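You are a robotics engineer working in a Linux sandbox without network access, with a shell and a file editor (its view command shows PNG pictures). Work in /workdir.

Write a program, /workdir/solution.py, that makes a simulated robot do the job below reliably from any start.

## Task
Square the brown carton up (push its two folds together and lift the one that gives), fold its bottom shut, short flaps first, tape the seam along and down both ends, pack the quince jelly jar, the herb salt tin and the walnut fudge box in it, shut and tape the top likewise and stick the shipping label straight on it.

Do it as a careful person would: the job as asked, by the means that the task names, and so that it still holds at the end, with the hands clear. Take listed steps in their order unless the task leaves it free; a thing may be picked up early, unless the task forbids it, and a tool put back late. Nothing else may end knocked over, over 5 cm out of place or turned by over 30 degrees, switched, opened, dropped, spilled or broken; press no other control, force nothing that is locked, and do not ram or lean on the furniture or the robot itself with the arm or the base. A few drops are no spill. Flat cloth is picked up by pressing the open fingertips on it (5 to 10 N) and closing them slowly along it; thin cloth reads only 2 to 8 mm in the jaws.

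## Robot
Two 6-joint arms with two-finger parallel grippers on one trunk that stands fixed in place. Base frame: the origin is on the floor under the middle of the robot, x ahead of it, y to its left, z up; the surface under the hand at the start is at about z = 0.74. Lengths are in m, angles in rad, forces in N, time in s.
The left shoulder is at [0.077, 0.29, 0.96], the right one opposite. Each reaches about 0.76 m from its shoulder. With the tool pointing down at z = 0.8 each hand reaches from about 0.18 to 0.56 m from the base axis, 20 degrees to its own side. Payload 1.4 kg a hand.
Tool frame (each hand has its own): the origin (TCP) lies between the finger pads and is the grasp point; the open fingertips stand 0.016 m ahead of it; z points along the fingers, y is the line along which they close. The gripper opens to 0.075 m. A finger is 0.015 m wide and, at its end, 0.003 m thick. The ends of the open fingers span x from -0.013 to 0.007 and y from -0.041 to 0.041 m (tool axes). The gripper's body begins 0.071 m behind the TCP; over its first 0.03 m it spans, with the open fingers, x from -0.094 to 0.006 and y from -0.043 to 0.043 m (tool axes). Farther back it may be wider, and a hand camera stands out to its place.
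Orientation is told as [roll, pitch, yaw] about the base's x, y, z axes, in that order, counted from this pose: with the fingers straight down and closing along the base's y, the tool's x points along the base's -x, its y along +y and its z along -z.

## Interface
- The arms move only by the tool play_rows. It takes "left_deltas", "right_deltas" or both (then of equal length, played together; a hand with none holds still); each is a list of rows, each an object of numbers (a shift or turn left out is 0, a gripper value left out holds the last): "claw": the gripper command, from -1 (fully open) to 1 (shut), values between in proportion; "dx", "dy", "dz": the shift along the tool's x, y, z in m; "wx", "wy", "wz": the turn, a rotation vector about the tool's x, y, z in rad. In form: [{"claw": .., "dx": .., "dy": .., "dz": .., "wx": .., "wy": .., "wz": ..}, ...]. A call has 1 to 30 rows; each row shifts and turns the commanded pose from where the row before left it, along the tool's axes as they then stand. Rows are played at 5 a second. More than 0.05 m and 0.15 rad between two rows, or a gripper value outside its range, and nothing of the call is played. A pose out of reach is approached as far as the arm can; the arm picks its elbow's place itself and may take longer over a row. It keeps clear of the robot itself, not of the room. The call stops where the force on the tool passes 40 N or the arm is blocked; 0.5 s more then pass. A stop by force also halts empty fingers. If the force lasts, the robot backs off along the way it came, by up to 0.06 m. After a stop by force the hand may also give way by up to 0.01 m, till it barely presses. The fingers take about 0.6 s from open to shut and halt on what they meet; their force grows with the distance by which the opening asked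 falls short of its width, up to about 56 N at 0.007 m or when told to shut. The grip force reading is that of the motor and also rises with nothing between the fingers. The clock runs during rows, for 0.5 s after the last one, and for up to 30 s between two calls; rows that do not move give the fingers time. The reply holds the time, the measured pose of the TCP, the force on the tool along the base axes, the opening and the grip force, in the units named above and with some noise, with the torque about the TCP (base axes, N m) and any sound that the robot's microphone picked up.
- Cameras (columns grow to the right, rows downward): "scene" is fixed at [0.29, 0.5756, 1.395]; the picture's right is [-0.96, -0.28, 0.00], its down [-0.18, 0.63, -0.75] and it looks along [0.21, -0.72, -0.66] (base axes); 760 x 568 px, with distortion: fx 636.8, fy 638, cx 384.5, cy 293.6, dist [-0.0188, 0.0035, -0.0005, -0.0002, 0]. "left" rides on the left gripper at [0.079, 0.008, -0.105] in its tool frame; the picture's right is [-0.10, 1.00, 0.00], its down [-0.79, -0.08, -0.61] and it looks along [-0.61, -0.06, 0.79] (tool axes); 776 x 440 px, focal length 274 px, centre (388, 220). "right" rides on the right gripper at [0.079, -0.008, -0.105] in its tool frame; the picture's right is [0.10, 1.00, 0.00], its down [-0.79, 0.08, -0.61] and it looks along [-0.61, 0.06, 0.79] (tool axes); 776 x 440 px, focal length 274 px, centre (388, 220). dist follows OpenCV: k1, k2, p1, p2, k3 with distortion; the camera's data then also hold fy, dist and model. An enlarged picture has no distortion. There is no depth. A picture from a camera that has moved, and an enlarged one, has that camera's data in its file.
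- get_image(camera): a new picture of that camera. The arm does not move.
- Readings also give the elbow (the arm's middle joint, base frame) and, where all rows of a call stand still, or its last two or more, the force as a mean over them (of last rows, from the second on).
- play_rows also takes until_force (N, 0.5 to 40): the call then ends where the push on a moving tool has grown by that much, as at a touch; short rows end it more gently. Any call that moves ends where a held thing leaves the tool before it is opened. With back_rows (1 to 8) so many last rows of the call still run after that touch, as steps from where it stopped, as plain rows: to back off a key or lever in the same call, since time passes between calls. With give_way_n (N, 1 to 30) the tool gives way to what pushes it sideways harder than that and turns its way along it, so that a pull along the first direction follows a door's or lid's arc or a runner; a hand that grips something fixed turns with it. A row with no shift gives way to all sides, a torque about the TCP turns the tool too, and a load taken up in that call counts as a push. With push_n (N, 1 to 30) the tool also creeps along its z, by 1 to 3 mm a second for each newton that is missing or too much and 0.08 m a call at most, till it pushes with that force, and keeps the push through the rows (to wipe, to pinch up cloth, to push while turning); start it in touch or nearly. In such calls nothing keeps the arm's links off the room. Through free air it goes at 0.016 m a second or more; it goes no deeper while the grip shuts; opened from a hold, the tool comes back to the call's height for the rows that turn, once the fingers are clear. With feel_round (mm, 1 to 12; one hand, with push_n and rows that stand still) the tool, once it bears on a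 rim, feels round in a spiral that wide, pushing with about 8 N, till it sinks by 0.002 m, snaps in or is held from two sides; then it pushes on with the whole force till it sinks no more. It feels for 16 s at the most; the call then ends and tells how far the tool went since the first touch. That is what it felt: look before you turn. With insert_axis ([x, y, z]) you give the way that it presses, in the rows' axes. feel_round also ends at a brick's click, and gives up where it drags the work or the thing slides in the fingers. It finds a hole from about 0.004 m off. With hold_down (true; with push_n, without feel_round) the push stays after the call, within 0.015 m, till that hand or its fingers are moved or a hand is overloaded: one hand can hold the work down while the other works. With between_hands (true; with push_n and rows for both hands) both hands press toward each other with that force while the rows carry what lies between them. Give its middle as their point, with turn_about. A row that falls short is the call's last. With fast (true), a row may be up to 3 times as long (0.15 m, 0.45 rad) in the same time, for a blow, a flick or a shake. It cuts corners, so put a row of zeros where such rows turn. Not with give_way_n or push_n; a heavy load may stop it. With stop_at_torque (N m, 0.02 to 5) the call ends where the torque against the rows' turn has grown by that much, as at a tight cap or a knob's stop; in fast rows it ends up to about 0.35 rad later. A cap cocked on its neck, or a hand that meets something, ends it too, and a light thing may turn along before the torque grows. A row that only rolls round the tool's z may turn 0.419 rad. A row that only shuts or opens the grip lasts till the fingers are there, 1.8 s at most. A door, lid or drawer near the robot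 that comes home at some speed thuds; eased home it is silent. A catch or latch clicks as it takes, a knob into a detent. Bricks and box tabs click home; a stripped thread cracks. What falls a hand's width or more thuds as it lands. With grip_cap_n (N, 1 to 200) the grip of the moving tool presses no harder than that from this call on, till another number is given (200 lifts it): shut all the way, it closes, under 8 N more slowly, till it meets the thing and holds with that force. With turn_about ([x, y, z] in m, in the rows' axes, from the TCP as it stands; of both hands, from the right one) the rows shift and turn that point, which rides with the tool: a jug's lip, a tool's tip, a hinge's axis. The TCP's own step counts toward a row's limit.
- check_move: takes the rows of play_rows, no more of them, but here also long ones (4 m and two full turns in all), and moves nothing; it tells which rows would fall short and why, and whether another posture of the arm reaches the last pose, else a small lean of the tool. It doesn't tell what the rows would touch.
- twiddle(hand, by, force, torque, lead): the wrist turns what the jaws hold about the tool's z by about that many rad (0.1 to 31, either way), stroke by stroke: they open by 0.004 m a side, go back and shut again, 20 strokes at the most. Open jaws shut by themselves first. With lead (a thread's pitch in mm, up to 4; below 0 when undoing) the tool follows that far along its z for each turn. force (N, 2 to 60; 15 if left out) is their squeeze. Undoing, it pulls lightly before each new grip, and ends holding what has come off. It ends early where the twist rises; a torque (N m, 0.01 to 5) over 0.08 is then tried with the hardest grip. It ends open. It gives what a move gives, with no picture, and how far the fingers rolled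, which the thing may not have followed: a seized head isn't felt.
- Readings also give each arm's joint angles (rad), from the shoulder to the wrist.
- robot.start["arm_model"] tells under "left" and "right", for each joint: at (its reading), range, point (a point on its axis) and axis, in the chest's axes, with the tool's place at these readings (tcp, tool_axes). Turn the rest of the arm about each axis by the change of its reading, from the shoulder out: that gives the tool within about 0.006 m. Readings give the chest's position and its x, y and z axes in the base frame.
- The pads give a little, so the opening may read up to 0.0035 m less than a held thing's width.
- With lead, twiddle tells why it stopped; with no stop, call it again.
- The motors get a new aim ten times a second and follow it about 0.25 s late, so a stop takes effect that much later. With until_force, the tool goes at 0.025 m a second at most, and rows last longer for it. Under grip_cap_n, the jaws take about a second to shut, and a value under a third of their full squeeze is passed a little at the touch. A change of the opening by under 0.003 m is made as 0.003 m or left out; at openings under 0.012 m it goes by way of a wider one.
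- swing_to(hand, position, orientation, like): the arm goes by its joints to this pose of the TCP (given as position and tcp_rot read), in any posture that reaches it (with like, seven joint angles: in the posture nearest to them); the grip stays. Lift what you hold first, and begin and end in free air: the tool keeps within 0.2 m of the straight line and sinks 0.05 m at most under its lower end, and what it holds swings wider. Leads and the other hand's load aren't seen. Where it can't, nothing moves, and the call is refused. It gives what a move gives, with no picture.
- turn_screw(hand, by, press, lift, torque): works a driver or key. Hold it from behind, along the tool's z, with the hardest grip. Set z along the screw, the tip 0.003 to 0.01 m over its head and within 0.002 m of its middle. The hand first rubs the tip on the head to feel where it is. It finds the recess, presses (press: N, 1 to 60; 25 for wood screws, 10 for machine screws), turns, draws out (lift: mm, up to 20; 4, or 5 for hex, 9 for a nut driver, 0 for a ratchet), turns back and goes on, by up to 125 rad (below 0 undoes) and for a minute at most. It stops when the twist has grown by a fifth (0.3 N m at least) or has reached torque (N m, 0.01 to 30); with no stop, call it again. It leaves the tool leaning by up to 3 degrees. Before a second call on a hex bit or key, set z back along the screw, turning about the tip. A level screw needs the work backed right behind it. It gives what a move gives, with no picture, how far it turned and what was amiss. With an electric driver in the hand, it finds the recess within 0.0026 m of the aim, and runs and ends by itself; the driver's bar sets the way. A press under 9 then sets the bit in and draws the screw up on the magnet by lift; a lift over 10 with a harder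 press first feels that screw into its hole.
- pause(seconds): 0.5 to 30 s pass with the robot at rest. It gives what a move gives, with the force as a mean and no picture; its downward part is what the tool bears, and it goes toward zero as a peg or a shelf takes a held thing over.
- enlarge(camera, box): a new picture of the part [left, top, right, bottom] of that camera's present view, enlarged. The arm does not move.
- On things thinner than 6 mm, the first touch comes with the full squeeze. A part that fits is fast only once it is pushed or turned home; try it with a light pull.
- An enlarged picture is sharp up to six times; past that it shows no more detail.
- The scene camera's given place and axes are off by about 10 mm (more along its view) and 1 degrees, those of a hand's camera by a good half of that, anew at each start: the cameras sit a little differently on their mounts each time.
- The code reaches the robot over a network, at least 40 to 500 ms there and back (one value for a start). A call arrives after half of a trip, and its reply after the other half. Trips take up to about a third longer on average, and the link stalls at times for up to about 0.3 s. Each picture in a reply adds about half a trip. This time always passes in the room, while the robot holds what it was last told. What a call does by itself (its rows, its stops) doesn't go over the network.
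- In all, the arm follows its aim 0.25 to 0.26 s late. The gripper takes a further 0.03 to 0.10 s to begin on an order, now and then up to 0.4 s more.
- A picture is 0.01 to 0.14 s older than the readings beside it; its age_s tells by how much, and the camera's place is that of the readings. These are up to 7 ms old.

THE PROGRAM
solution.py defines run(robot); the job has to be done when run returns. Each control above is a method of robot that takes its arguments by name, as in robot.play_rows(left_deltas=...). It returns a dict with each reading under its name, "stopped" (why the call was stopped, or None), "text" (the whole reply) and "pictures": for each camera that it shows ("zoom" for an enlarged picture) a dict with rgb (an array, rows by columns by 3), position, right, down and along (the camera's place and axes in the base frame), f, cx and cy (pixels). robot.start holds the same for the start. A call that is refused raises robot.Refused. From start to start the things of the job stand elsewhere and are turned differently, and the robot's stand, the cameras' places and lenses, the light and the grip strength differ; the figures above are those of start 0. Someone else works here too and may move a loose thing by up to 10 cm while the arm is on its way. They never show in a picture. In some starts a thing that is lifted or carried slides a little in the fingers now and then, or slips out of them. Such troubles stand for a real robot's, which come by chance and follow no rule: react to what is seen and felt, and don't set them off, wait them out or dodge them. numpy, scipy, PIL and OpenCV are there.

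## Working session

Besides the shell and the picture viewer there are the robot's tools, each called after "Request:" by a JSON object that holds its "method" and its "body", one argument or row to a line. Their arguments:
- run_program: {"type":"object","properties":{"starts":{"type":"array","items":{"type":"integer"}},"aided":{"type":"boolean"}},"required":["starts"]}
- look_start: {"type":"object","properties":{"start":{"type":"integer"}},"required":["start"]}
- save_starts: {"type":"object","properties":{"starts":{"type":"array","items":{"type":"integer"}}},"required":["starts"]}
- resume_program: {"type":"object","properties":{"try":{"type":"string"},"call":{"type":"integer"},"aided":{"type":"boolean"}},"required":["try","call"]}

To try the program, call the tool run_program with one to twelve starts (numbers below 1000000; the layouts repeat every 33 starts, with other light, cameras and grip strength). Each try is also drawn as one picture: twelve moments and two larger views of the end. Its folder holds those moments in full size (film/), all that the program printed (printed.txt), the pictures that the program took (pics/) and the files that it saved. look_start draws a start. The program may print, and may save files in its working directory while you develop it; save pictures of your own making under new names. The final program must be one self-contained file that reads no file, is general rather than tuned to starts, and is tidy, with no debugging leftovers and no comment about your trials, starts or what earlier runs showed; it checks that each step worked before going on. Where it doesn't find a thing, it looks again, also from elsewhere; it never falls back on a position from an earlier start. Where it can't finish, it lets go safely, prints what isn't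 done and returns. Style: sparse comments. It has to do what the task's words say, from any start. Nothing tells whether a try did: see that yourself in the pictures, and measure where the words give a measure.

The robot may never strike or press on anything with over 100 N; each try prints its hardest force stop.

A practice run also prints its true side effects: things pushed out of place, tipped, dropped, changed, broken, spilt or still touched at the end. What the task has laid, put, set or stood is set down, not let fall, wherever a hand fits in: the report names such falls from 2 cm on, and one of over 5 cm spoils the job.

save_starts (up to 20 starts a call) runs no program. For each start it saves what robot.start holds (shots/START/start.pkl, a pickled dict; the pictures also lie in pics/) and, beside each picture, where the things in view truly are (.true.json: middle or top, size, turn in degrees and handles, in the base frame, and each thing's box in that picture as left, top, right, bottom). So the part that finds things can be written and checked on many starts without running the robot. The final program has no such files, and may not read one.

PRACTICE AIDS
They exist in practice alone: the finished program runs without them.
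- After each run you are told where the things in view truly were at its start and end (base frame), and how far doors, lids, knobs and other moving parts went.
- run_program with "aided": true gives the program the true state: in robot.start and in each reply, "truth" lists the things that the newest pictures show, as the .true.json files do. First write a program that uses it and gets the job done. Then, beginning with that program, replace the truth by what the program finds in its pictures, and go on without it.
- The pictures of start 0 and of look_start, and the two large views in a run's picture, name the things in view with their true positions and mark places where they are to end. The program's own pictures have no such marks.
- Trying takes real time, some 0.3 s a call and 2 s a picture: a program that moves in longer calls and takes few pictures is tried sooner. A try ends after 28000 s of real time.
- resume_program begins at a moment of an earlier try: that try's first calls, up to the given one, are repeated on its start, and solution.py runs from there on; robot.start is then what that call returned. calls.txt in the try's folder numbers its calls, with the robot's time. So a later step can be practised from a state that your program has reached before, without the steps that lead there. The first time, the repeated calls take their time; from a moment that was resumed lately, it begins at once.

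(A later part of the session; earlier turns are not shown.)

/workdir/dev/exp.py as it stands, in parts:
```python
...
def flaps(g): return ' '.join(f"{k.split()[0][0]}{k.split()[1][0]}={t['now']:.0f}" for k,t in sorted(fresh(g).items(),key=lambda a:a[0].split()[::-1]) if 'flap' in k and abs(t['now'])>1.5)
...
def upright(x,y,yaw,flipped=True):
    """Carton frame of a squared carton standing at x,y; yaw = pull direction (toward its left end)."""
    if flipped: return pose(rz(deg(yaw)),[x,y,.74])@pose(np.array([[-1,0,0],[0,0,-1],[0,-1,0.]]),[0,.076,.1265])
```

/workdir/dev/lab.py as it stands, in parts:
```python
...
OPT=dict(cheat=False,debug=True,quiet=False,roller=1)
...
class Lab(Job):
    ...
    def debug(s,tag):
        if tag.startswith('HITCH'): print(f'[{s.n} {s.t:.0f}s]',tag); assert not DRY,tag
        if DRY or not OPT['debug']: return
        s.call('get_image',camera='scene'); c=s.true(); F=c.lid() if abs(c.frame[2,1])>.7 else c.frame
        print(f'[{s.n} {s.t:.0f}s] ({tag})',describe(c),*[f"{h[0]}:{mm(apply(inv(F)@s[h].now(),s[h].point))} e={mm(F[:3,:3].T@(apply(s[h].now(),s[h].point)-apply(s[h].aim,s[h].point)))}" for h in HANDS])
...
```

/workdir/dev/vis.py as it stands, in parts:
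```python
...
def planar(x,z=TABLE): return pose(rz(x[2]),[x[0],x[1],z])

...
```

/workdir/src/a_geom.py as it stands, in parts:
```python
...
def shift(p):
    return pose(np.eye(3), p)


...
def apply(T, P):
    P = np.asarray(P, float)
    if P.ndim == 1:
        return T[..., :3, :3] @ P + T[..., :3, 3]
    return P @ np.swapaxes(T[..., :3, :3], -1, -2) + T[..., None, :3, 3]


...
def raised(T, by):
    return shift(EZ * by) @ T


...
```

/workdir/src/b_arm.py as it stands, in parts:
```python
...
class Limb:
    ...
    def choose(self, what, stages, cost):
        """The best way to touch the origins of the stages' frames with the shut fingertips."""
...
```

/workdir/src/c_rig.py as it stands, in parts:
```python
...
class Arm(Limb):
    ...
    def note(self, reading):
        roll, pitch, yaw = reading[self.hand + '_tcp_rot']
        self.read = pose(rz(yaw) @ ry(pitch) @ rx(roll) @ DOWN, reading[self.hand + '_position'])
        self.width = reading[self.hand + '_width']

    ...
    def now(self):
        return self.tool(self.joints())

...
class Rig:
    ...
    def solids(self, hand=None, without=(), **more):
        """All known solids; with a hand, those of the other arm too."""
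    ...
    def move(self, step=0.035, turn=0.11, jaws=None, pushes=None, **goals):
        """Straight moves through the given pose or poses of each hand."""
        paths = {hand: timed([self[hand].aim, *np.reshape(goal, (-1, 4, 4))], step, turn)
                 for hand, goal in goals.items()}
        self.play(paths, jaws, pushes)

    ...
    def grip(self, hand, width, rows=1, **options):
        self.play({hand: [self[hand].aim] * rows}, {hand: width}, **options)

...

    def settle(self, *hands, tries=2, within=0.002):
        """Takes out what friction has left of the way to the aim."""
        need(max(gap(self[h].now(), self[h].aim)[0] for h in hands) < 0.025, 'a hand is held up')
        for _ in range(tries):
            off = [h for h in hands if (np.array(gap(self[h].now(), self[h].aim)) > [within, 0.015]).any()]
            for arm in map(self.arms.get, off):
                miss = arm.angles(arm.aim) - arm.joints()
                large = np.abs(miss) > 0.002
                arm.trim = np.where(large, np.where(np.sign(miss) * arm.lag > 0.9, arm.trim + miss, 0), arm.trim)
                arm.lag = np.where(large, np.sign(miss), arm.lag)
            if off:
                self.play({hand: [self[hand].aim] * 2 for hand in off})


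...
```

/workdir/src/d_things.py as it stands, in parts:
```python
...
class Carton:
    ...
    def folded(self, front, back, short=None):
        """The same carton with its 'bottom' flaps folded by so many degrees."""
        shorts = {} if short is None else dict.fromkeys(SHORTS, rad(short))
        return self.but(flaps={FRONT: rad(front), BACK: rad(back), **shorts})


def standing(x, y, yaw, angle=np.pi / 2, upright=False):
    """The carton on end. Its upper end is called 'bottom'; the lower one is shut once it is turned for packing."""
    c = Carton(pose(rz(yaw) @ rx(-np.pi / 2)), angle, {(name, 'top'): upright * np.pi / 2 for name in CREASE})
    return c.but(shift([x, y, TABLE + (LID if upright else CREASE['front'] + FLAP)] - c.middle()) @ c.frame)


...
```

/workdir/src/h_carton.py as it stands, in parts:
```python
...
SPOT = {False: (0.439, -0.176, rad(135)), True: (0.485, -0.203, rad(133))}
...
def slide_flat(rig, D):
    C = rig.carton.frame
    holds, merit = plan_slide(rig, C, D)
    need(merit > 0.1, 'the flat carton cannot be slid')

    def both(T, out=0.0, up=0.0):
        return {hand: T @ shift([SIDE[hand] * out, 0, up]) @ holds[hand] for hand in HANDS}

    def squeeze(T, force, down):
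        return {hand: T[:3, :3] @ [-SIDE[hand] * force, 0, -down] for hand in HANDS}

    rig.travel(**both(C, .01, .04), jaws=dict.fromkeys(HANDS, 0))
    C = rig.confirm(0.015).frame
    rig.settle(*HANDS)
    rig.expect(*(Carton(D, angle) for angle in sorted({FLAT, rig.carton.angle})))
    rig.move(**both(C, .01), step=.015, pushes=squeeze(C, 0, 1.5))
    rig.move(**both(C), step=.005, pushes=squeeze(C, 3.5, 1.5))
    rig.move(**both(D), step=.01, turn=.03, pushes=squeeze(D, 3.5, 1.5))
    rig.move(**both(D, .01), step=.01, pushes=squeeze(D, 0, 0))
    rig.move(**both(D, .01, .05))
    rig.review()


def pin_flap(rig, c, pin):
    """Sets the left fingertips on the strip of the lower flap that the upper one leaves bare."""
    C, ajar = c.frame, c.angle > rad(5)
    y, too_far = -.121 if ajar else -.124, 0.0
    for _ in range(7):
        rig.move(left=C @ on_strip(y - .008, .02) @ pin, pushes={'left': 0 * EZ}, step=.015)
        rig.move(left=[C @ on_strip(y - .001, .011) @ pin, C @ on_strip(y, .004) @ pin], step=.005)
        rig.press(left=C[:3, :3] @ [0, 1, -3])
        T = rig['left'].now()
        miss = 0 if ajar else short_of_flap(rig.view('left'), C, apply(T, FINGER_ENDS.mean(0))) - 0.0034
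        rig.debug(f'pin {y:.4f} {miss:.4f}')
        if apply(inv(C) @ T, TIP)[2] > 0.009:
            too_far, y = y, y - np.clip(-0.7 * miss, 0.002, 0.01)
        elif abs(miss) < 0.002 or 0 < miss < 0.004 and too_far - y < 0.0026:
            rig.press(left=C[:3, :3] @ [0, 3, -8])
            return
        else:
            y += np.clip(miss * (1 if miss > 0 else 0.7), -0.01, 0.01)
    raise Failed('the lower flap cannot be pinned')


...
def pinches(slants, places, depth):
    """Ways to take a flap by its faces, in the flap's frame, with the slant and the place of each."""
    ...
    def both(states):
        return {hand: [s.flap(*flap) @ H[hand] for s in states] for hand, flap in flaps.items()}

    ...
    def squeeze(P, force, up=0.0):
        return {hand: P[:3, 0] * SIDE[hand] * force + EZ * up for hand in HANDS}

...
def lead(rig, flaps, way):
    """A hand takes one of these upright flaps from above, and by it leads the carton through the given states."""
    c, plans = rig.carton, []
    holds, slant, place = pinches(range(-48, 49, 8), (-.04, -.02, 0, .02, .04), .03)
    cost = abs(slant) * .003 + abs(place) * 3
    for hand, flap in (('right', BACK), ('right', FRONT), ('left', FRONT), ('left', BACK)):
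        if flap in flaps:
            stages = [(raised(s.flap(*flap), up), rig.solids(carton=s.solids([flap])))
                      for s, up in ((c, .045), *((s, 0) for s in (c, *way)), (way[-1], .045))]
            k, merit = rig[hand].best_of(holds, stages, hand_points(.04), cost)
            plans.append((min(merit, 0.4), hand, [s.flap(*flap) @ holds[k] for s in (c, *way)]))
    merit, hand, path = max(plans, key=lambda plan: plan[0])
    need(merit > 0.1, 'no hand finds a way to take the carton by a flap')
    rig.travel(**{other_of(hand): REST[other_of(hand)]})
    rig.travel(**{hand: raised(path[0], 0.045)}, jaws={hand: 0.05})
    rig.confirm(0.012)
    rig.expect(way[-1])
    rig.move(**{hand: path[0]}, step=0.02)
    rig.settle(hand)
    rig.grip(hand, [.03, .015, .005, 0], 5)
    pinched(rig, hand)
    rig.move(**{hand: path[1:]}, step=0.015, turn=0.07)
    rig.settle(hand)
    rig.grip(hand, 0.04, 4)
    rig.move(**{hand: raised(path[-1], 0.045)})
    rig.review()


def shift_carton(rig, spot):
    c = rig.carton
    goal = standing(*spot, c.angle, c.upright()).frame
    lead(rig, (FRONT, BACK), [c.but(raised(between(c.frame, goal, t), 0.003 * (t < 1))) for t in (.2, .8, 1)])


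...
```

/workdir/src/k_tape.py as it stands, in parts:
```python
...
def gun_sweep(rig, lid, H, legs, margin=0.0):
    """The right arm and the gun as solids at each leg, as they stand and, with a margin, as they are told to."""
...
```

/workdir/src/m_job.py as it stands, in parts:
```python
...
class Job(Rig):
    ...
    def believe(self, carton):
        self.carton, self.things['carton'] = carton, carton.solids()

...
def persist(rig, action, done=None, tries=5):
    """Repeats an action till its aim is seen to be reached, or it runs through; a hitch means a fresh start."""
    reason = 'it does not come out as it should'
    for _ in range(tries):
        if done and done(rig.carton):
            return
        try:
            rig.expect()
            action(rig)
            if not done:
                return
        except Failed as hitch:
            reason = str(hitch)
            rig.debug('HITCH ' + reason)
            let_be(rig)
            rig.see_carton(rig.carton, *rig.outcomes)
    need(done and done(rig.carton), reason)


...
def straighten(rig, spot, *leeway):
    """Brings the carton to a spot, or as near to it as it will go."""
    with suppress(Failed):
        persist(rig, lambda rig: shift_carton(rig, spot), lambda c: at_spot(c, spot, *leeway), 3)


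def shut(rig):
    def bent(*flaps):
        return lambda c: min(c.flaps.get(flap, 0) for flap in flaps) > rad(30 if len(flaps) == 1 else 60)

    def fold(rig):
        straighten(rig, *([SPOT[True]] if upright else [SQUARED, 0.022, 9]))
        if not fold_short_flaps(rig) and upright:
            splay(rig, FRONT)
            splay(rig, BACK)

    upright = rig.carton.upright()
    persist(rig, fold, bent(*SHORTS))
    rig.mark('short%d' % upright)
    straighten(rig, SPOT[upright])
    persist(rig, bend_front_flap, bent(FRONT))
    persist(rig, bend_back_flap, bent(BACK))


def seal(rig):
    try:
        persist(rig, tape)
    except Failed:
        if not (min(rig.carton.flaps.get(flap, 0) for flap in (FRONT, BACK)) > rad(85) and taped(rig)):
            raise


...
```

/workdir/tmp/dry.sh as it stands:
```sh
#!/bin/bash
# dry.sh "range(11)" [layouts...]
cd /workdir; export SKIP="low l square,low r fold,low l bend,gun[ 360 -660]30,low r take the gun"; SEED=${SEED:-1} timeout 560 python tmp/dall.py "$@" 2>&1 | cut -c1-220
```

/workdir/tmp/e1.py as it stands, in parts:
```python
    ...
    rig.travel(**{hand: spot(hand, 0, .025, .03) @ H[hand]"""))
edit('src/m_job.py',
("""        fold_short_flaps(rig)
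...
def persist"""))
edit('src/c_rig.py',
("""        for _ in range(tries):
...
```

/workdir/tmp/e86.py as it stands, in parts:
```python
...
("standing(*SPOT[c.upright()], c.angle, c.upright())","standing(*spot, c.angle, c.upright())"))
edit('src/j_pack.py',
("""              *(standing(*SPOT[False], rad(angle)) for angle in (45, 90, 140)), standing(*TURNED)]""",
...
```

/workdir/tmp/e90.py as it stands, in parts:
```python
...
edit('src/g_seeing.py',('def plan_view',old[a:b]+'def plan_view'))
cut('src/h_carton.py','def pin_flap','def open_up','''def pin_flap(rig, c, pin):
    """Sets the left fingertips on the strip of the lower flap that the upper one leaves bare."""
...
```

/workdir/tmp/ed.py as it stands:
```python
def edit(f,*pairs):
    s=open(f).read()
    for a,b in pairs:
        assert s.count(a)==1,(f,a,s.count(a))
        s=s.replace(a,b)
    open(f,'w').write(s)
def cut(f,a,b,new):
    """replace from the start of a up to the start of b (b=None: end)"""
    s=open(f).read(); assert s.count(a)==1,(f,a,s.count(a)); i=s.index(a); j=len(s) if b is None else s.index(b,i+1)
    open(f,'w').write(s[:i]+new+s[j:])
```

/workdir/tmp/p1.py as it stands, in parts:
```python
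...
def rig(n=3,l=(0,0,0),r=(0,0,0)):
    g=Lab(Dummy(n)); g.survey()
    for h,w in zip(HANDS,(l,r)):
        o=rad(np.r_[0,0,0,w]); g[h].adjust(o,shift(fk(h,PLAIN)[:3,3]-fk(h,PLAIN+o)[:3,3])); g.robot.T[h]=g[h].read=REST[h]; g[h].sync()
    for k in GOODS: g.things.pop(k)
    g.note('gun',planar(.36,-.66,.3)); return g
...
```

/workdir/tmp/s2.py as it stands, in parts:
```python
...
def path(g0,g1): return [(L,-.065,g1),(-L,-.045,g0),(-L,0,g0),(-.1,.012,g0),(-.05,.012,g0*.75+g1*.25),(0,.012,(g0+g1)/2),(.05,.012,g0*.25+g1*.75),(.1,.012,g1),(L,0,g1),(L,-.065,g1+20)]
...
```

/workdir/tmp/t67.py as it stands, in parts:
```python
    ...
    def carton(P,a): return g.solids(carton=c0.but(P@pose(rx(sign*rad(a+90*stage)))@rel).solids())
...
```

```bash
cd /workdir; cat tmp/p1.py | head -30; cat tmp/dall.py | head -40; sed -n '/def best_of/,/def within_reach/p' src/b_arm.py
```

```text
import sys,os; os.environ['DRY']='1'; sys.path.insert(0,'/workdir/dev')
from dry import Dummy
from lab import *
import lab
def rig(n=3,l=(0,0,0),r=(0,0,0)):
    g=Lab(Dummy(n)); g.survey()
    for h,w in zip(HANDS,(l,r)):
        o=rad(np.r_[0,0,0,w]); g[h].adjust(o,shift(fk(h,PLAIN)[:3,3]-fk(h,PLAIN+o)[:3,3])); g.robot.T[h]=g[h].read=REST[h]; g[h].sync()
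    for k in GOODS: g.things.pop(k)
    g.note('gun',planar(.36,-.66,.3)); return g
if __name__=='__main__':
    OPT['why']=.6
    for l in (0,4):
        g=rig(l=(l,0,0)); g.believe(standing(*SPOT[True],upright=True).folded(0,0,80))
        try: bend_front_flap(g)
        except Failed as e: print(e)
    g=rig(l=(7,-3,0),r=(-1,-4,0)); g.believe(standing(*SPOT[False]))
    try: fold_short_flaps(g)
    except Failed as e: print(e)
"""dry runs over layouts: python tmp/dall.py steps(comma) layouts..."""
import sys,os; os.environ['DRY']='1'; os.environ['OMP_NUM_THREADS']='1'; os.environ['OPENBLAS_NUM_THREADS']='1'; sys.path.insert(0,'/workdir/dev')
import io,contextlib,multiprocessing,traceback
from dry import Dummy
from lab import *
import lab
OPT['quiet']=True
def spy(name,f):
    o=getattr(lab,name)
    def w(*a,**k):
        r=o(*a,**k); t=f(r,*a)
        if t: print(' ',t)
        return r
    setattr(lab,name,w)
spy('slide_flat',lambda r,g,D:f"slide{mm(D[:2,3]-g.c0[:2,3])}{deg(wrap(heading(D[:3,0])-heading(g.c0[:3,0]))):.0f}")
spy('flat_goal',lambda r,g:setattr(g,'c0',g.carton.frame))
spy('put_down',lambda r,g,h,G:f"{g.cur}{mm(G[:2,3])}"+(f"{deg(heading(G[:3,0])):.0f}" if g.cur=='gun' else '') if caller(3)!='lay_strip' and caller(3)!='return_gun' else 0)
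def one(n):
    f=io.StringIO(); t=time.time(); d=Dummy(n)
    with contextlib.redirect_stdout(f):
        try: start(d,eval(sys.argv[1]))
        except Exception: print('EXC',traceback.format_exc()[-400:])
    L=[]
    for l in f.getvalue().split('\n'):
        l=l.strip().split(' z=')[0]
        if l and l not in L and not any(k in l for k in os.environ.get('SKIP','zzz').split(',')): L.append(l)
    return f'{n} ({time.time()-t:.0f}s,{d.t:.0f}s): '+'; '.join(L)
with multiprocessing.Pool(2) as p:
    for r in p.imap(one,list(map(int,sys.argv[2:])) or range(33)): print(r[:420],flush=True)
    def best_of(self, options, stages, points, cost=0.0, room=0.012, grace=0.0):
        """The best way to hold the tool, and its merit (1 at best).

        stages: (frame, solids[, push]); the tool stands at frame @ option in each.
        """
        q, margin = self.solve(np.array([stage[0] for stage in stages])[:, None] @ options)
        lean = np.zeros(q.shape)
        for k, stage in enumerate(stages):
            if len(stage) > 2:
                lean[k] = leaning(self.hand, q[k], stage[2]) - q[k]
                margin[k] = np.minimum(margin[k], self.solve(self.tool(q[k] + lean[k]))[1] + 0.15)
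        reach = np.minimum(margin.min(0) / 0.3, 1)
        reach[np.abs(np.diff(q, axis=0)).max((0, 2), initial=0) > 2.5] = -1
        cost = np.broadcast_to(cost, reach.shape)
        order = np.argsort(cost - reach)
        best = (-np.inf, 0, -9.0)
        for part in np.array_split(order, 1 + len(order) // 24):
            merit = reach[part].copy()
            for k, (_, solids, *_) in enumerate(stages):
                alive = np.flatnonzero((merit - cost[part] > best[0]) & (merit > 0))
                if len(alive):
                    free = self.clearance(q[k, part[alive]], points, solids, grace, room, lean[k, part[alive]])
                    merit[alive] = np.minimum(merit[alive], free / room)
            k = np.argmax(merit - cost[part])
            if merit[k] - cost[part[k]] > best[0]:
                best = (merit[k] - cost[part[k]], part[k], merit[k])
        return best[1], best[2]

    def select(self, what, options, stages, points, cost=0.0, room=0.012):
        k, merit = self.best_of(options, stages, points, cost, room)
        need(merit > 0.1, f'the {self.hand} hand finds no way to {what}')
        return k

    def choose(self, what, stages, cost):
        """The best way to touch the origins of the stages' frames with the shut fingertips."""
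        points, options = hand_points(0), ORIENTATIONS
        grace = np.maximum(0, 0.02 - 0.4 * np.linalg.norm(points - TIP, axis=1))
        for spread in (0.1, 0.04, None):
            options = options[cost(options) < 1]
            holds = pose(options, -options @ TIP)
            k, merit = self.best_of(holds, stages, points, cost(options), 0.02, grace)
            if spread:
                options = options[k] @ rotv(np.r_[np.zeros((1, 3)), WOBBLES * spread])
        need(merit > 0.1, f'the {self.hand} hand finds no way to {what}')
        return holds[k]


def route(arm, start, goal, points, solids, room=0.022):
    """Joint angles that lead from start to goal clear of the solids, or None."""
    ends = np.array([start, goal])
    tight = np.minimum(room, arm.clearance(ends, points, solids) - 0.002)

    def free(a, b):
        q = a + (b - a) * np.linspace(0, 1, 2 + int(np.abs((b - a) * [2, 2, 2, 1, 1, .5]).max() / .05))[1:, None]
        away = np.abs(q[:, None] - ends).max(-1)
        wanted = np.minimum(room, (tight + 0.04 * np.maximum(away - 0.1, 0)).min(1))
        return (arm.clearance(q, points, solids) >= wanted).all() and arm.tool(q)[:, 0, 3].min() > 0.17

    if free(start, goal):
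        return [start, goal]
    random = np.random.default_rng(1)
    trees = [[start], [goal]]
    parents = [[None], [None]]

    def grow(side, target, steps):
        k = int(np.argmin(np.linalg.norm(np.array(trees[side]) - target, axis=1)))
        for _ in range(steps):
            d = target - trees[side][k]
            step = trees[side][k] + d * min(1, 0.3 / max(np.linalg.norm(d), 1e-9))
            if not free(trees[side][k], step):
                break
            trees[side].append(step)
            parents[side].append(k)
            k = len(trees[side]) - 1
            if np.allclose(step, target):
                return k, True
        return k, False

    for turn in range(1500):
        side = turn % 2
        middle = start + (goal - start) * random.random() + [0, -.2, -.1, 0, 0, 0]
        target = np.clip(middle + random.normal(size=6) * min(.7, .25 + turn / 300), arm.low + .12, arm.high - .12)
        target[2] = max(target[2], BEND + 0.35)
        k = grow(side, target, 2)[0]
        j, met = grow(1 - side, trees[side][k], 20)
        if met:
            halves = []
            for tree, parent, i in zip(trees, parents, (j, k) if side else (k, j)):
                halves.append([])
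                while i is not None:
                    halves[-1].append(tree[i])
                    i = parent[i]
            path = halves[0][::-1] + halves[1][1:]
            for _ in range(2):
                short, i = [start], 0
                while i < len(path) - 1:
                    i = next((j for j in range(len(path) - 1, i + 1, -1) if free(path[i], path[j])), i + 1)
                    short.append(path[i])
                path = [a + (b - a) * t for a, b in zip(short, short[1:]) for t in (0, .3, .7)] + [goal]
            return short
    return None
```

```bash
cd /workdir; cat > tmp/p2.py <<'EOF'
import sys; sys.path.insert(0,'/workdir/tmp')
from p1 import *
import io,contextlib
OPT['quiet']=True; OPT['why']=-9
def go(f,g):
    o=io.StringIO()
    try:
        with contextlib.redirect_stdout(o): f(g)
        return 'ok '+' '.join(l.strip().split(' z=')[0] for l in o.getvalue().split('\n') if 'CLOSE' in l or 'low' in l)[:150]
    except Failed as e: return 'FAIL '+str(e)
if __name__=='__main__':
  for up in (True,False):
    for dx,dy,dyaw in ((0,0,-13),(0,0,-9),(0,0,-5),(0,0,5),(0,0,9),(0,0,13),(.02,0,0),(-.02,0,0),(0,.02,0),(0,-.02,0)):
        c=standing(*np.add(SPOT[up],[dx,dy,rad(dyaw)]),upright=up); out=[]
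        g=rig(); g.note('gun',planar(.36,-.66,.5)); g.believe(c.folded(45,45,88)); out.append(go(tape,g))
        if dyaw in(-13,13):
            for b in (24,45): g=rig(); g.believe(c.folded(45,b,88)); out.append(go(lambda g:shift_carton(g,SPOT[up]),g))
        print(up,dx,dy,dyaw,*out,sep=' | ')
EOF
python tmp/p2.py
```

```text
True | 0 | 0 | -13 | FAIL the left hand finds no way to hold the carton | ok  | FAIL no hand finds a way to take the carton by a flap
True | 0 | 0 | -9 | ok low l hold the carton: m=0.43
True | 0 | 0 | -5 | ok 
True | 0 | 0 | 5 | ok 
True | 0 | 0 | 9 | ok 
True | 0 | 0 | 13 | ok low r look: m=0.20 | ok  | FAIL no hand finds a way to take the carton by a flap
True | 0.02 | 0 | 0 | ok 
True | -0.02 | 0 | 0 | ok 
True | 0 | 0.02 | 0 | ok 
True | 0 | -0.02 | 0 | ok 
False | 0 | 0 | -13 | FAIL the left hand finds no way to hold the carton | ok  | FAIL no hand finds a way to take the carton by a flap
False | 0 | 0 | -9 | ok 
False | 0 | 0 | -5 | ok 
False | 0 | 0 | 5 | ok 
False | 0 | 0 | 9 | ok 
False | 0 | 0 | 13 | ok  | ok  | FAIL no hand finds a way to take the carton by a flap
False | 0.02 | 0 | 0 | ok 
False | -0.02 | 0 | 0 | ok 
False | 0 | 0.02 | 0 | ok 
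False | 0 | -0.02 | 0 | ok 
```

```bash
cd /workdir; cat > tmp/e92.py <<'EOF'
import sys; sys.path.insert(0,'/workdir/tmp')
from ed import *
edit('src/c_rig.py',
("def settle(self, *hands, tries=2, within=0.002):","def settle(self, *hands, tries=3, within=0.0022):"),
("""                large = np.abs(miss) > 0.002
                arm.trim = np.where(large, np.where(np.sign(miss) * arm.lag > 0.9, arm.trim + miss, 0), arm.trim)
""","""                onward = np.sign(miss) * arm.lag > 0.9
                large = np.abs(miss) > np.where(onward, 0.003, 0.004)
                arm.trim = np.where(large, np.where(onward, arm.trim + 0.65 * miss, -0.3 * miss), arm.trim)
"""))
edit('src/h_carton.py',
("""    rig.move(**both(C), step=.005, pushes=squeeze(C, 3.5, 1.5))
    rig.move(**both(D), step=.01, turn=.03, pushes=squeeze(D, 3.5, 1.5))
    rig.move(**both(D, .01), step=.01, pushes=squeeze(D, 0, 0))
""","""    for hand in HANDS:  # the fingertips would jam on the table, so they go just over it
        holds[hand] = raised(holds[hand], rig[hand].now()[2, 3] - rig[hand].aim[2, 3] + 0.002)
    rig.move(**both(C, .01), pushes=squeeze(C, 0, 0))
    rig.move(**both(C), step=.005, pushes=squeeze(C, 3.5, 0))
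    rig.debug('squeezed')
    rig.move(**both(D), step=.01, turn=.03, pushes=squeeze(D, 3.5, 0))
    rig.debug('slid')
    rig.move(**both(D, .01), step=.01, pushes=squeeze(D, 0, 0))
"""),
("pinches(range(-48, 49, 8), (-.04, -.02, 0, .02, .04), .03)","pinches(range(-80, 81, 8), (-.07, -.04, -.02, 0, .02, .04, .07), .03)"))
edit('src/j_pack.py',
("""        rig.settle(hand)
        rig.grip(hand, 0, grip_cap_n=squeeze)
        if abs(arm.width - width) < 0.006:
""","""        if arm.now()[2, 3] < arm.aim[2, 3] + 0.011:
            rig.settle(hand)
            rig.grip(hand, 0, grip_cap_n=squeeze)
        if abs(arm.width - width) < 0.006:
"""))
edit('src/m_job.py',
("""    straighten(rig, SPOT[upright])
    persist(rig, bend_front_flap, bent(FRONT))
    persist(rig, bend_back_flap, bent(BACK))
""","""    straighten(rig, SPOT[upright])
    persist(rig, in_place(bend_front_flap), bent(FRONT))
    persist(rig, in_place(bend_back_flap), bent(BACK))
"""),
("def shut(rig):",'''def in_place(action):
    """The action, done after the carton has been brought back to its spot, if it has strayed and is still open."""
    def prepared(rig):
        if rig.carton.flaps.get(FRONT, 0) < rad(70):
            straighten(rig, SPOT[rig.carton.upright()], 0.022, 7)
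        action(rig)
    return prepared


def shut(rig):'''),
("        persist(rig, tape)","        persist(rig, in_place(tape))"))
EOF
python tmp/e92.py; cat > tmp/p3.py <<'EOF'
import sys; sys.path.insert(0,'/workdir/tmp')
from p2 import *
for up in (True,):
    for dyaw in (-20,-13,13,20):
        c=standing(*np.add(SPOT[up],[0,0,rad(dyaw)]),upright=up); out=[]
        g=rig(); g.believe(c.folded(45,45,88)); out.append(go(lambda g:shift_carton(g,SPOT[up]),g))
        g=rig(); g.believe(c.folded(90,90,90)); lid=c.lid(); H=BACKHAND
        sweep = gun_sweep(g, lid, H, NEAR_HALF[:1]) + gun_sweep(g, lid, H, [*NEAR_HALF[[2, 5, 8, 11, 13]], CUTS[5]], 0.025)
        for along in (0,.03,.06,.09):
            P=lid@shift([along,-.06,0])
            out.append(str(along)+go(lambda g:g['left'].choose('hold', [(P, {**g.solids(), **s}, -EZ * 15) for s in sweep],lambda R: 0.4 * np.arccos(-R[:, 2, 2])),g)[:22])
        print(up,dyaw,*out,sep=' | ')
EOF
python tmp/p3.py
```

```text
True | -20 | ok  | 0FAIL the left hand fin | 0.03FAIL the left hand fin | 0.06FAIL the left hand fin | 0.09FAIL the left hand fin
True | -13 | ok  | 0FAIL the left hand fin | 0.03FAIL the left hand fin | 0.06FAIL the left hand fin | 0.09FAIL the left hand fin
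True | 13 | ok  | 0ok  | 0.03ok  | 0.06ok  | 0.09ok 
True | 20 | ok  | 0ok  | 0.03ok  | 0.06ok  | 0.09ok 
```

```bash
cd /workdir; grep -E "\(pin|open_up|\((18|103|eased)\)" runs/087_start53/log.txt | sed -E 's/ r:.*//; s/up=-?0.00 //' | cut -c1-150; for s in 41 43 52 56 59 60 61 62 63 64 65; do echo -n "$s: "; grep -E "\(pin|\((18|36|58|103|eased)\)" runs/087_start$s/log.txt | sed -E 's/.*\((pin)[^)]*\).*l:\[ *(-?[0-9]+) +(-?[0-9]+) +(-?[0-9]+)\].*/p\3,\4/; s/.*\((18|36|58|103|eased)\).*wall=([0-9]+).*/\1:\2/' | tr '\n' ' '; echo; done; grep -B32 -m1 "HITCH" runs/087_start65/log.txt | cut -c1-130 | grep -vE "^   [0-9]+ \[-1[2-5]"
```

```text
[60 124s] open_up? [ 430 -171  746] yaw=-85 wall=2.0  | err=[ 0.2  1.7 -0.3] rot=[-0. -0. -0.] wall+0.0  slr:0.84/1.0 
[65 130s] (pin -0.1240 0.0083) [ 430 -171  746] yaw=-85 wall=2.0  l:[  20 -125    3] e=[ 0 -1 -1]
[70 135s] (pin -0.1157 -0.0001) [ 431 -172  746] yaw=-85 wall=2.0  l:[  19 -118   10] e=[ 0 -2  6]
[75 140s] (pin -0.1177 0.0021) [ 433 -173  746] yaw=-84 wall=2.0  l:[  18 -121   10] e=[ 0 -1  6]
[80 145s] (pin -0.1197 0.0071) [ 433 -173  746] yaw=-84 wall=2.0  l:[  18 -123    3] e=[ 1 -2 -1]
[85 150s] (pin -0.1126 -0.0019) [ 435 -175  746] yaw=-84 wall=2.0  l:[  16 -117   10] e=[ 1 -2  6]
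[90 155s] (pin -0.1146 -0.0004) [ 435 -175  746] yaw=-84 wall=2.0  l:[  15 -119   10] e=[ 1 -1  6]
[95 160s] (pin -0.1166 0.0024) [ 436 -176  746] yaw=-84 wall=2.0  l:[  14 -121    9] e=[ 1 -1  5]
[111 182s] open_up? [ 437 -177  746] yaw=-84 wall=2.0  | err=[-0.3  1.2 -0.2] rot=[-0.1 -0.  -0.1] wall+0.0  slr:0.85/1.0 
[116 188s] (pin -0.1240 0.0093) [ 437 -177  746] yaw=-84 wall=2.0  l:[  18 -126    2] e=[-2 -2 -2]
[121 193s] (pin -0.1147 -0.0006) [ 438 -178  746] yaw=-83 wall=2.0  l:[  20 -118   10] e=[ 1 -2  6]
[126 198s] (pin -0.1167 0.0066) [ 439 -176  746] yaw=-85 wall=2.0  l:[  23 -122    3] e=[ 1 -2 -1]
[131 203s] (pin -0.1101 -0.0006) [ 441 -177  746] yaw=-85 wall=2.0  l:[  24 -117   10] e=[ 2 -2  6]
[136 208s] (pin -0.1121 0.0021) [ 441 -177  746] yaw=-85 wall=2.0  l:[  22 -120   10] e=[ 0 -2  6]
[141 213s] (pin -0.1141 0.0066) [ 441 -177  746] yaw=-85 wall=2.0  l:[  21 -122    3] e=[-1 -2 -1]
[146 218s] (pin -0.1075 -0.0014) [ 443 -178  746] yaw=-85 wall=2.0  l:[  22 -116   10] e=[ 2 -2  6]
[162 241s] open_up? [ 444 -178  746] yaw=-85 wall=2.0  | err=[-0.5  1.6 -0.2] rot=[-0.1 -0.  -0. ] wall+0.0  slr:0.86/1.0 
[167 246s] (pin -0.1240 0.0009) [ 444 -178  746] yaw=-85 wall=2.0  l:[  22 -125    2] e=[ 2  0 -1]
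[174 255s] (18) [ 444 -174  764] yaw=-84 wall=16.5  l:[  24 -125    3] e=[3 0 0]
[180 261s] (eased) [ 452 -160  761] yaw=-82 wall=13.5  l:[  25 -127    3] e=[-4  6 -1]
[187 269s] open_up [ 452 -160  761] yaw=-82 wall=13.5  | err=[0.3 1.6 0. ] rot=[-0.   0.  -0.2] wall+0.5  slr:0.72/1.3 
[191 277s] open_up? [ 453 -160  761] yaw=-82 wall=13.5  | err=[ 0.6  0.4 -1.3] rot=[-0.1  0.1 -0.2] wall-0.5  slr:0.90/1.2 
[195 282s] (pin -0.1210 0.0000) [ 452 -160  761] yaw=-82 wall=13.5  l:[  24 -122    3] e=[ 3 -2 -1]
[206 296s] (103) [443 -72 815] yaw=-80 wall=100.3 rb=4 l:[  26 -123    3] e=[3 2 0]
[208 298s] (eased) [ 455 -137  792] yaw=-80 wall=42.3  l:[  26 -123    3] e=[ 3  2 -1]
[215 306s] open_up [ 455 -137  792] yaw=-80 wall=42.3  | err=[0.6 2.3 0.2] rot=[-0.   0.  -0.1] wall+0.4  slr:0.61/1.5 
41: p-127,1 p-122,10 p-130,1 p-121,10 p-129,2 p-122,4 18:16 36:32 58:54 103:100 eased:42 
43: p-125,4 p-124,11 p-125,4 18:2 36:2 eased:2 p-125,5 18:16 36:32 58:39 eased:14 p-121,4 18:24 36:38 58:54 103:103 eased:45 
52: p-123,6 18:16 36:33 58:53 103:102 eased:45 
56: p-125,10 p-131,1 p-124,4 18:18 36:33 58:53 103:101 eased:43 
59: p-123,6 18:16 36:32 58:52 103:100 eased:43 
60: p-126,4 p-125,5 18:16 36:33 58:53 103:102 eased:43 
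61: p-112,14 p-120,13 p-124,6 18:16 36:30 58:50 103:99 eased:42 
62: p-125,4 18:16 36:32 58:53 103:101 eased:42 
63: p-127,5 18:21 36:36 58:54 103:103 eased:46 
64: p-124,11 p-130,2 p-126,5 18:16 36:32 58:51 103:100 eased:42 
65: p-123,3 18:15 36:30 58:53 103:101 eased:42 
   507 [-110.     9.    83.     1.5   -0.5] at [-107   -7   16] w 21.7 F [-6. -2. -1.] 
   508 [-110.     8.4   82.     2.7   -5. ] at [-107   -8   18] w 21.7 F [-8. -2.  4.] 
   509 [-110.     9.    82.     1.    -0.5] at [-105   -7   15] w 21.7 F [-1.  0. -4.] 
   510 [-97.  13.  80.   1.   0.] at [-89  -6  17] w 21.7 F [-6. -2. -2.] 
   511 [-97.   12.   80.    0.5  -6. ] at [-93  -7  19] w 21.7 F [-3. -2.  4.] 
   512 [-70.   12.   74.    0.5  -6. ] at [-78  -5  19] w 21.7 F [-2. -3.  4.] 
   518 [ 0.  12.  56.   0.5 -6. ] at [  0 -10  19] w 21.7 F [-2. -3.  3.] 
   519 [50.  12.  48.   0.5 -6. ] at [50 -9 20] w 21.7 F [-1. -0.  5.] 
   520 [98.  12.  43.   0.5 -6. ] at [95 -7 19] w 21.7 F [-2.  3.  1.] 
   521 [100.   12.   42.    0.5  -2. ] at [98 -5 18] w 21.7 F [-1.  0.  2.] 
   522 [110.    8.4  42.    0.   -1.5] at [104  -6  18] w 21.7 F [-3.  4. -2.] 
   523 [110.    8.4  42.   -1.8  -5. ] at [105  -8  19] w 21.7 F [-2.  2.  0.] 
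   524 [111.   9.  41.   0.  -1.] at [109  -5  16] w 21.7 F [-0.  1. -0.] 
   525 [121.5   3.   39.    0.   -0.3] at [121   0   1] w 21.7 F [-0. -0. -0.] 
   526 [120.5  -9.   36.   -1.   -0.3] at [121   2 -13] w 21.7 F [ 1. -1. -1.] 
   527 [120.5  -9.   36.   -5.5  -0.5] at [121  -1 -10] w 21.7 F [ 4.  0. -2.] 
   528 [120.5 -22.   31.   -5.5  -0.8] at [122   2 -25] w 21.7 F [ 4. -1. -1.] 
   529 [120.5 -33.   30.   -5.5  -0.8] at [121   1 -34] w 21.7 F [ 5. -1. -0.] 
   530 [120.5 -43.   30.   -5.5  -0.8] at [121   1 -43] w 21.7 F [ 5. -0. -1.] 
  TEXT 531 heard: rip
   531 [120.5 -46.   38.   -4.5  -0.3] at [121   0 -44] w 21.7 F [ 7. -3. -5.] 
   532 [120.5 -46.   44.   -4.5  -0.3] at [120   2 -47] w 21.7 F [ 5.  1. -7.] 
  TEXT 533 heard: snap
   533 [120.5 -46.   50.   -4.5  -0.3] at [121   2 -47] w 21.7 F [ 6.  1. -9.] 
   534 [120.5 -46.   50.    0.    0. ] at [120   2 -48] w 21.7 F [ 1.  2. -7.] 
   535 [145.5 -46.   50.    0.    0. ] at [146   0 -49] w 21.7 F [-3.  5. -4.] 
[536 820s] (cut) [ 485 -205  795] yaw=132 up=-1.00 wall=91.0 bb=53 fb=90 lb=90 rb=90 l:[ 60 -61   7] e=[1 0 7] r:[146   0 -50] e=[
[539 823s] (lifted) [ 485 -205  795] yaw=132 up=-1.00 wall=91.0 bb=53 fb=53 lb=88 rb=88 l:[ 56 -64  42] e=[-3 -3 12] r:[146   0 -5
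[541 828s] (left gone) [ 485 -205  795] yaw=132 up=-1.00 wall=91.0 bb=53 fb=53 lb=88 rb=88 l:[ 518 -125  268] e=[ 0 -2  3] r:[146 
[548 844s] put_down gun at [ 363 -669] moved [ 6 -1] err [0.5 0.6] 1.1 tilt 0 1
[550 844s] taped [ 484 -205  795] yaw=132 up=-1.00 wall=91.0 bb=53 lb=88 | err=[-0.2  0.1 -0.2] rot=[0.  0.  0.2] wall+0.3 bb+37 s
  tape sl 0.047619047619047616
[552 844s] HITCH the tape does not run all the way
```

```bash
cd /workdir; grep -A26 "MARK ready1" runs/087_start65/log.txt | head -13 | cut -c1-100; echo ...; grep -A26 "MARK ready1" runs/087_start65/log.txt | tail -27 | head -22| cut -c1-100; for d in runs/087_start* runs/085_start40; do echo -n "${d: -2}: "; grep -E "^   [0-9]+ \[(-120.5 +-22|  ?0\. +12|120.5 -22)" $d/log.txt | sed -E 's/.*at \[ *(-?[0-9]+) +(-?[0-9]+) +(-?[0-9]+)\].*/(\1,\2,\3)/' | tr '\n' ' '; echo; done
```

```text
MARK ready1 call 498
   499 [-135.  -48.   84.    0.    0.] at [-134    0  -49] w 21.7 F [-6. -3. -4.] 
   500 [-120.5  -48.    84.     1.5    0. ] at [-122   -2  -48] w 21.7 F [-7. -2. -4.] 
   501 [-120.5  -48.    84.     5.5    0.5] at [-125   -2  -47] w 21.7 F [-10.  -1.  -5.] 
   502 [-120.5  -35.    84.     5.5    0.8] at [-124   -4  -32] w 21.7 F [-6.  1. -8.] 
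   503 [-120.5  -22.    84.     5.5    0.8] at [-124   -4  -19] w 21.7 F [-5.  0. -7.] 
   504 [-120.5   -8.    84.     5.5    0.8] at [-124   -4   -5] w 21.7 F [-5.  1. -7.] 
   505 [-120.5   -8.    84.     1.5    0.5] at [-120   -4   -5] w 21.7 F [-1.  1. -7.] 
   506 [-118.5    6.    84.     1.5    0.3] at [-115   -2   10] w 21.7 F [ 1.  0. -6.] 
   507 [-110.     9.    83.     1.5   -0.5] at [-107   -7   16] w 21.7 F [-6. -2. -1.] 
   508 [-110.     8.4   82.     2.7   -5. ] at [-107   -8   18] w 21.7 F [-8. -2.  4.] 
   509 [-110.     9.    82.     1.    -0.5] at [-105   -7   15] w 21.7 F [-1.  0. -4.] 
   510 [-97.  13.  80.   1.   0.] at [-89  -6  17] w 21.7 F [-6. -2. -2.] 
...
MARK ready1 call 586
   587 [-135.  -48.   84.    0.    0.] at [-134    1  -48] w 21.7 F [-6. -3. -4.] 
   588 [-120.5  -48.    84.     1.5    0. ] at [-121   -2  -47] w 21.7 F [-7. -3. -3.] 
  TEXT 589 heard: rip
   589 [-120.5  -48.    84.     5.5    0.5] at [-124   -3  -46] w 21.7 F [-10.  -1.  -5.] 
  TEXT 590 heard: rip
   590 [-120.5  -35.    84.     5.5    0.8] at [-123   -5  -31] w 21.7 F [-5.  0. -8.] 
  TEXT 591 heard: rip
   591 [-120.5  -22.    84.     5.5    0.8] at [-124   -5  -19] w 21.7 F [-6. -0. -8.] 
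   592 [-120.5   -8.    84.     5.5    0.8] at [-124   -5   -5] w 21.7 F [-5.  1. -7.] 
   593 [-120.5   -8.    84.     1.5    0.5] at [-118   -5   -1] w 21.7 F [-2.  1. -7.] 
   594 [-118.5    6.    84.     1.5    0.3] at [-112   -4    7] w 21.7 F [-1.  1. -8.] 
   595 [-110.     9.    83.     1.5   -0.5] at [-95  -6  12] w 21.7 F [-5. -3. -1.] 
  TEXT 596 heard: rip
   596 [-110.     8.4   82.     2.7   -5. ] at [-92  -6  14] w 21.7 F [-5. -2.  4.] 
   597 [-110.     9.    82.     1.    -0.5] at [-89  -4  12] w 21.7 F [-1. -0. -3.] 
   598 [-97.  13.  80.   1.   0.] at [-84  -2  12] w 21.7 F [-6. -4. -2.] 
   599 [-97.   12.   80.    0.5  -6. ] at [-88  -4  15] w 21.7 F [-4. -2.  5.] 
   600 [-70.   12.   74.    0.5  -6. ] at [-73  -2  14] w 21.7 F [-3. -3.  4.] 
  TEXT 606 heard: rip, rip
   606 [ 0.  12.  56.   0.5 -6. ] at [ 4 -5 14] w 21.7 F [-2. -4.  3.] 
  TEXT 607 heard: rip
41: (-131,-7,-12) (6,-9,19) (119,0,-22) (-130,-7,-13) (5,-10,20) (117,6,-22) 
43: (-124,-1,-16) (8,-3,12) (120,3,-22) (-123,-6,-17) (6,-7,13) (119,3,-25) 
52: (-122,-3,-19) (8,-5,13) (122,2,-25) (-122,-6,-17) (6,-6,14) (120,3,-25) 
53: (-124,-3,-17) (6,-3,12) (119,4,-24) (-120,-5,-18) (4,-4,10) (120,2,-25) 
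56: (-121,-4,-17) (8,-5,12) (118,4,-24) (-118,-5,-19) (5,-4,12) (119,6,-25) 
59: (-127,-2,-19) (5,-6,14) (110,12,-20) (-126,-3,-18) (3,-6,14) (116,6,-23) 
60: (-129,-4,-17) (4,-7,17) (119,3,-22) (-126,-6,-15) (-126,-6,-15) (-129,-8,-16) (-126,-7,-15) (-121,-7,-16) 
61: (-122,-1,-20) (8,-4,12) (122,2,-25) (-123,-7,-15) (6,-4,12) (120,4,-23) 
62: (-124,-2,-19) (4,-7,16) (116,4,-25) (-127,-4,-17) (0,-3,14) (116,8,-24) 
63: (-122,-1,-21) (6,-6,12) (121,4,-27) (-124,-4,-17) (4,-6,15) (118,7,-26) 
64: (-124,-1,-18) (3,-1,12) (119,2,-25) (-120,-3,-17) (6,-2,10) (119,3,-25) 
65: (-126,-1,-21) (5,-8,15) (117,3,-23) (-124,-4,-19) (0,-10,19) (122,2,-25) (-124,-5,-19) (4,-5,14) (118,4,-25) 
40: (-124,-2,-18) (8,-2,11) (113,7,-20) (-123,-5,-16) (-2,-1,13) (82,26,9) (-121,-5,-17) (5,-2,10) (118,4,-25) 
```

```bash
cd /workdir; cat > tmp/e93.py <<'EOF'
import sys; sys.path.insert(0,'/workdir/tmp')
from ed import *
edit('src/h_carton.py',
("    y, too_far = -.121 if ajar else -.124, 0.0\n    for _ in range(7):","    y, too_far, lowest = -.121 if ajar else -.124, 0.0, 0.0035\n    for _ in range(8):"),
("""        if apply(inv(C) @ T, TIP)[2] > 0.009:
            too_far, y = y, y - np.clip(-0.7 * miss, 0.002, 0.01)
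        elif abs(miss) < 0.002 or 0 < miss < 0.004 and too_far - y < 0.0026:
""","""        height = apply(inv(C) @ T, TIP)[2]
        lowest = min(lowest, height)
        if height > lowest + 0.0055:  # on top of the upper flap
            too_far, y = y, y - np.clip(-0.7 * miss, 0.002, 0.01)
        elif abs(miss) < 0.002 or too_far - y < 0.0026:
"""),
("            y += np.clip(miss * (1 if miss > 0 else 0.7), -0.01, 0.01)\n","            y = min(y + np.clip(0.7 * miss, -0.008, 0.008), too_far - 0.002)\n"))
edit('src/m_job.py',("""            rig.debug('HITCH ' + reason)
""","""            rig.debug('HITCH ' + reason)
            print(f'Starting afresh, since {reason}.')
"""))
EOF
python tmp/e93.py; grep -E "\((touch|18|eased)\)" runs/087_start53/log.txt | head -3 | cut -c1-170; cat tmp/build.py; tmp/dry.sh "range(11)" 28 10 | cut -c1-250
```

```text
[172 253s] (touch) [ 444 -178  746] yaw=-85 up=0.00 wall=2.0  l:[  24 -125    3] e=[ 4 -1 -1] r:[249 -71   9] e=[2 2 4]
[174 255s] (18) [ 444 -174  764] yaw=-84 up=0.00 wall=16.5  l:[  24 -125    3] e=[3 0 0] r:[241 -71  42] e=[ 2  3 -2]
[180 261s] (eased) [ 452 -160  761] yaw=-82 up=-0.00 wall=13.5  l:[  25 -127    3] e=[-4  6 -1] r:[280 -94  53] e=[-1 -1 -1]
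"""builds the self-contained solution: python tmp/build.py [out]"""
import glob,re,sys,ast
src=[open(f).read().strip('\n') for f in sorted(glob.glob('/workdir/src/[a-z]_*.py'))]
text='\n\n\n'.join(src)+'\n'
lines=[l for l in text.split('\n') if not re.match(r'\s*(rig|self)\.(debug\w*|mark)\(',l)]
text='\n'.join(lines)
ast.parse(text)
for k,l in enumerate(lines):
    if len(l)>120: print('long',k+1,len(l),l.strip()[:70])
    if re.search('debug|mark\(',l): print('left',k+1,l)
open(sys.argv[1] if len(sys.argv)>1 else '/workdir/solution.py','w').write(text)
print(len(lines),'lines')
28 (18s,779s): off [2 3] [ 1 -1]; gun[ 380 -660]10; jar[550 220]; slide[12  3]-10; box[390   0]; jar[390 -20]; tin[390 -20]
10 (19s,740s): off [ 0 -2] [4 0]; gun[ 380 -660]30; jar[330 220]; slide[37 -3]-10; jar[310 -20]; tin[310 -20]
```

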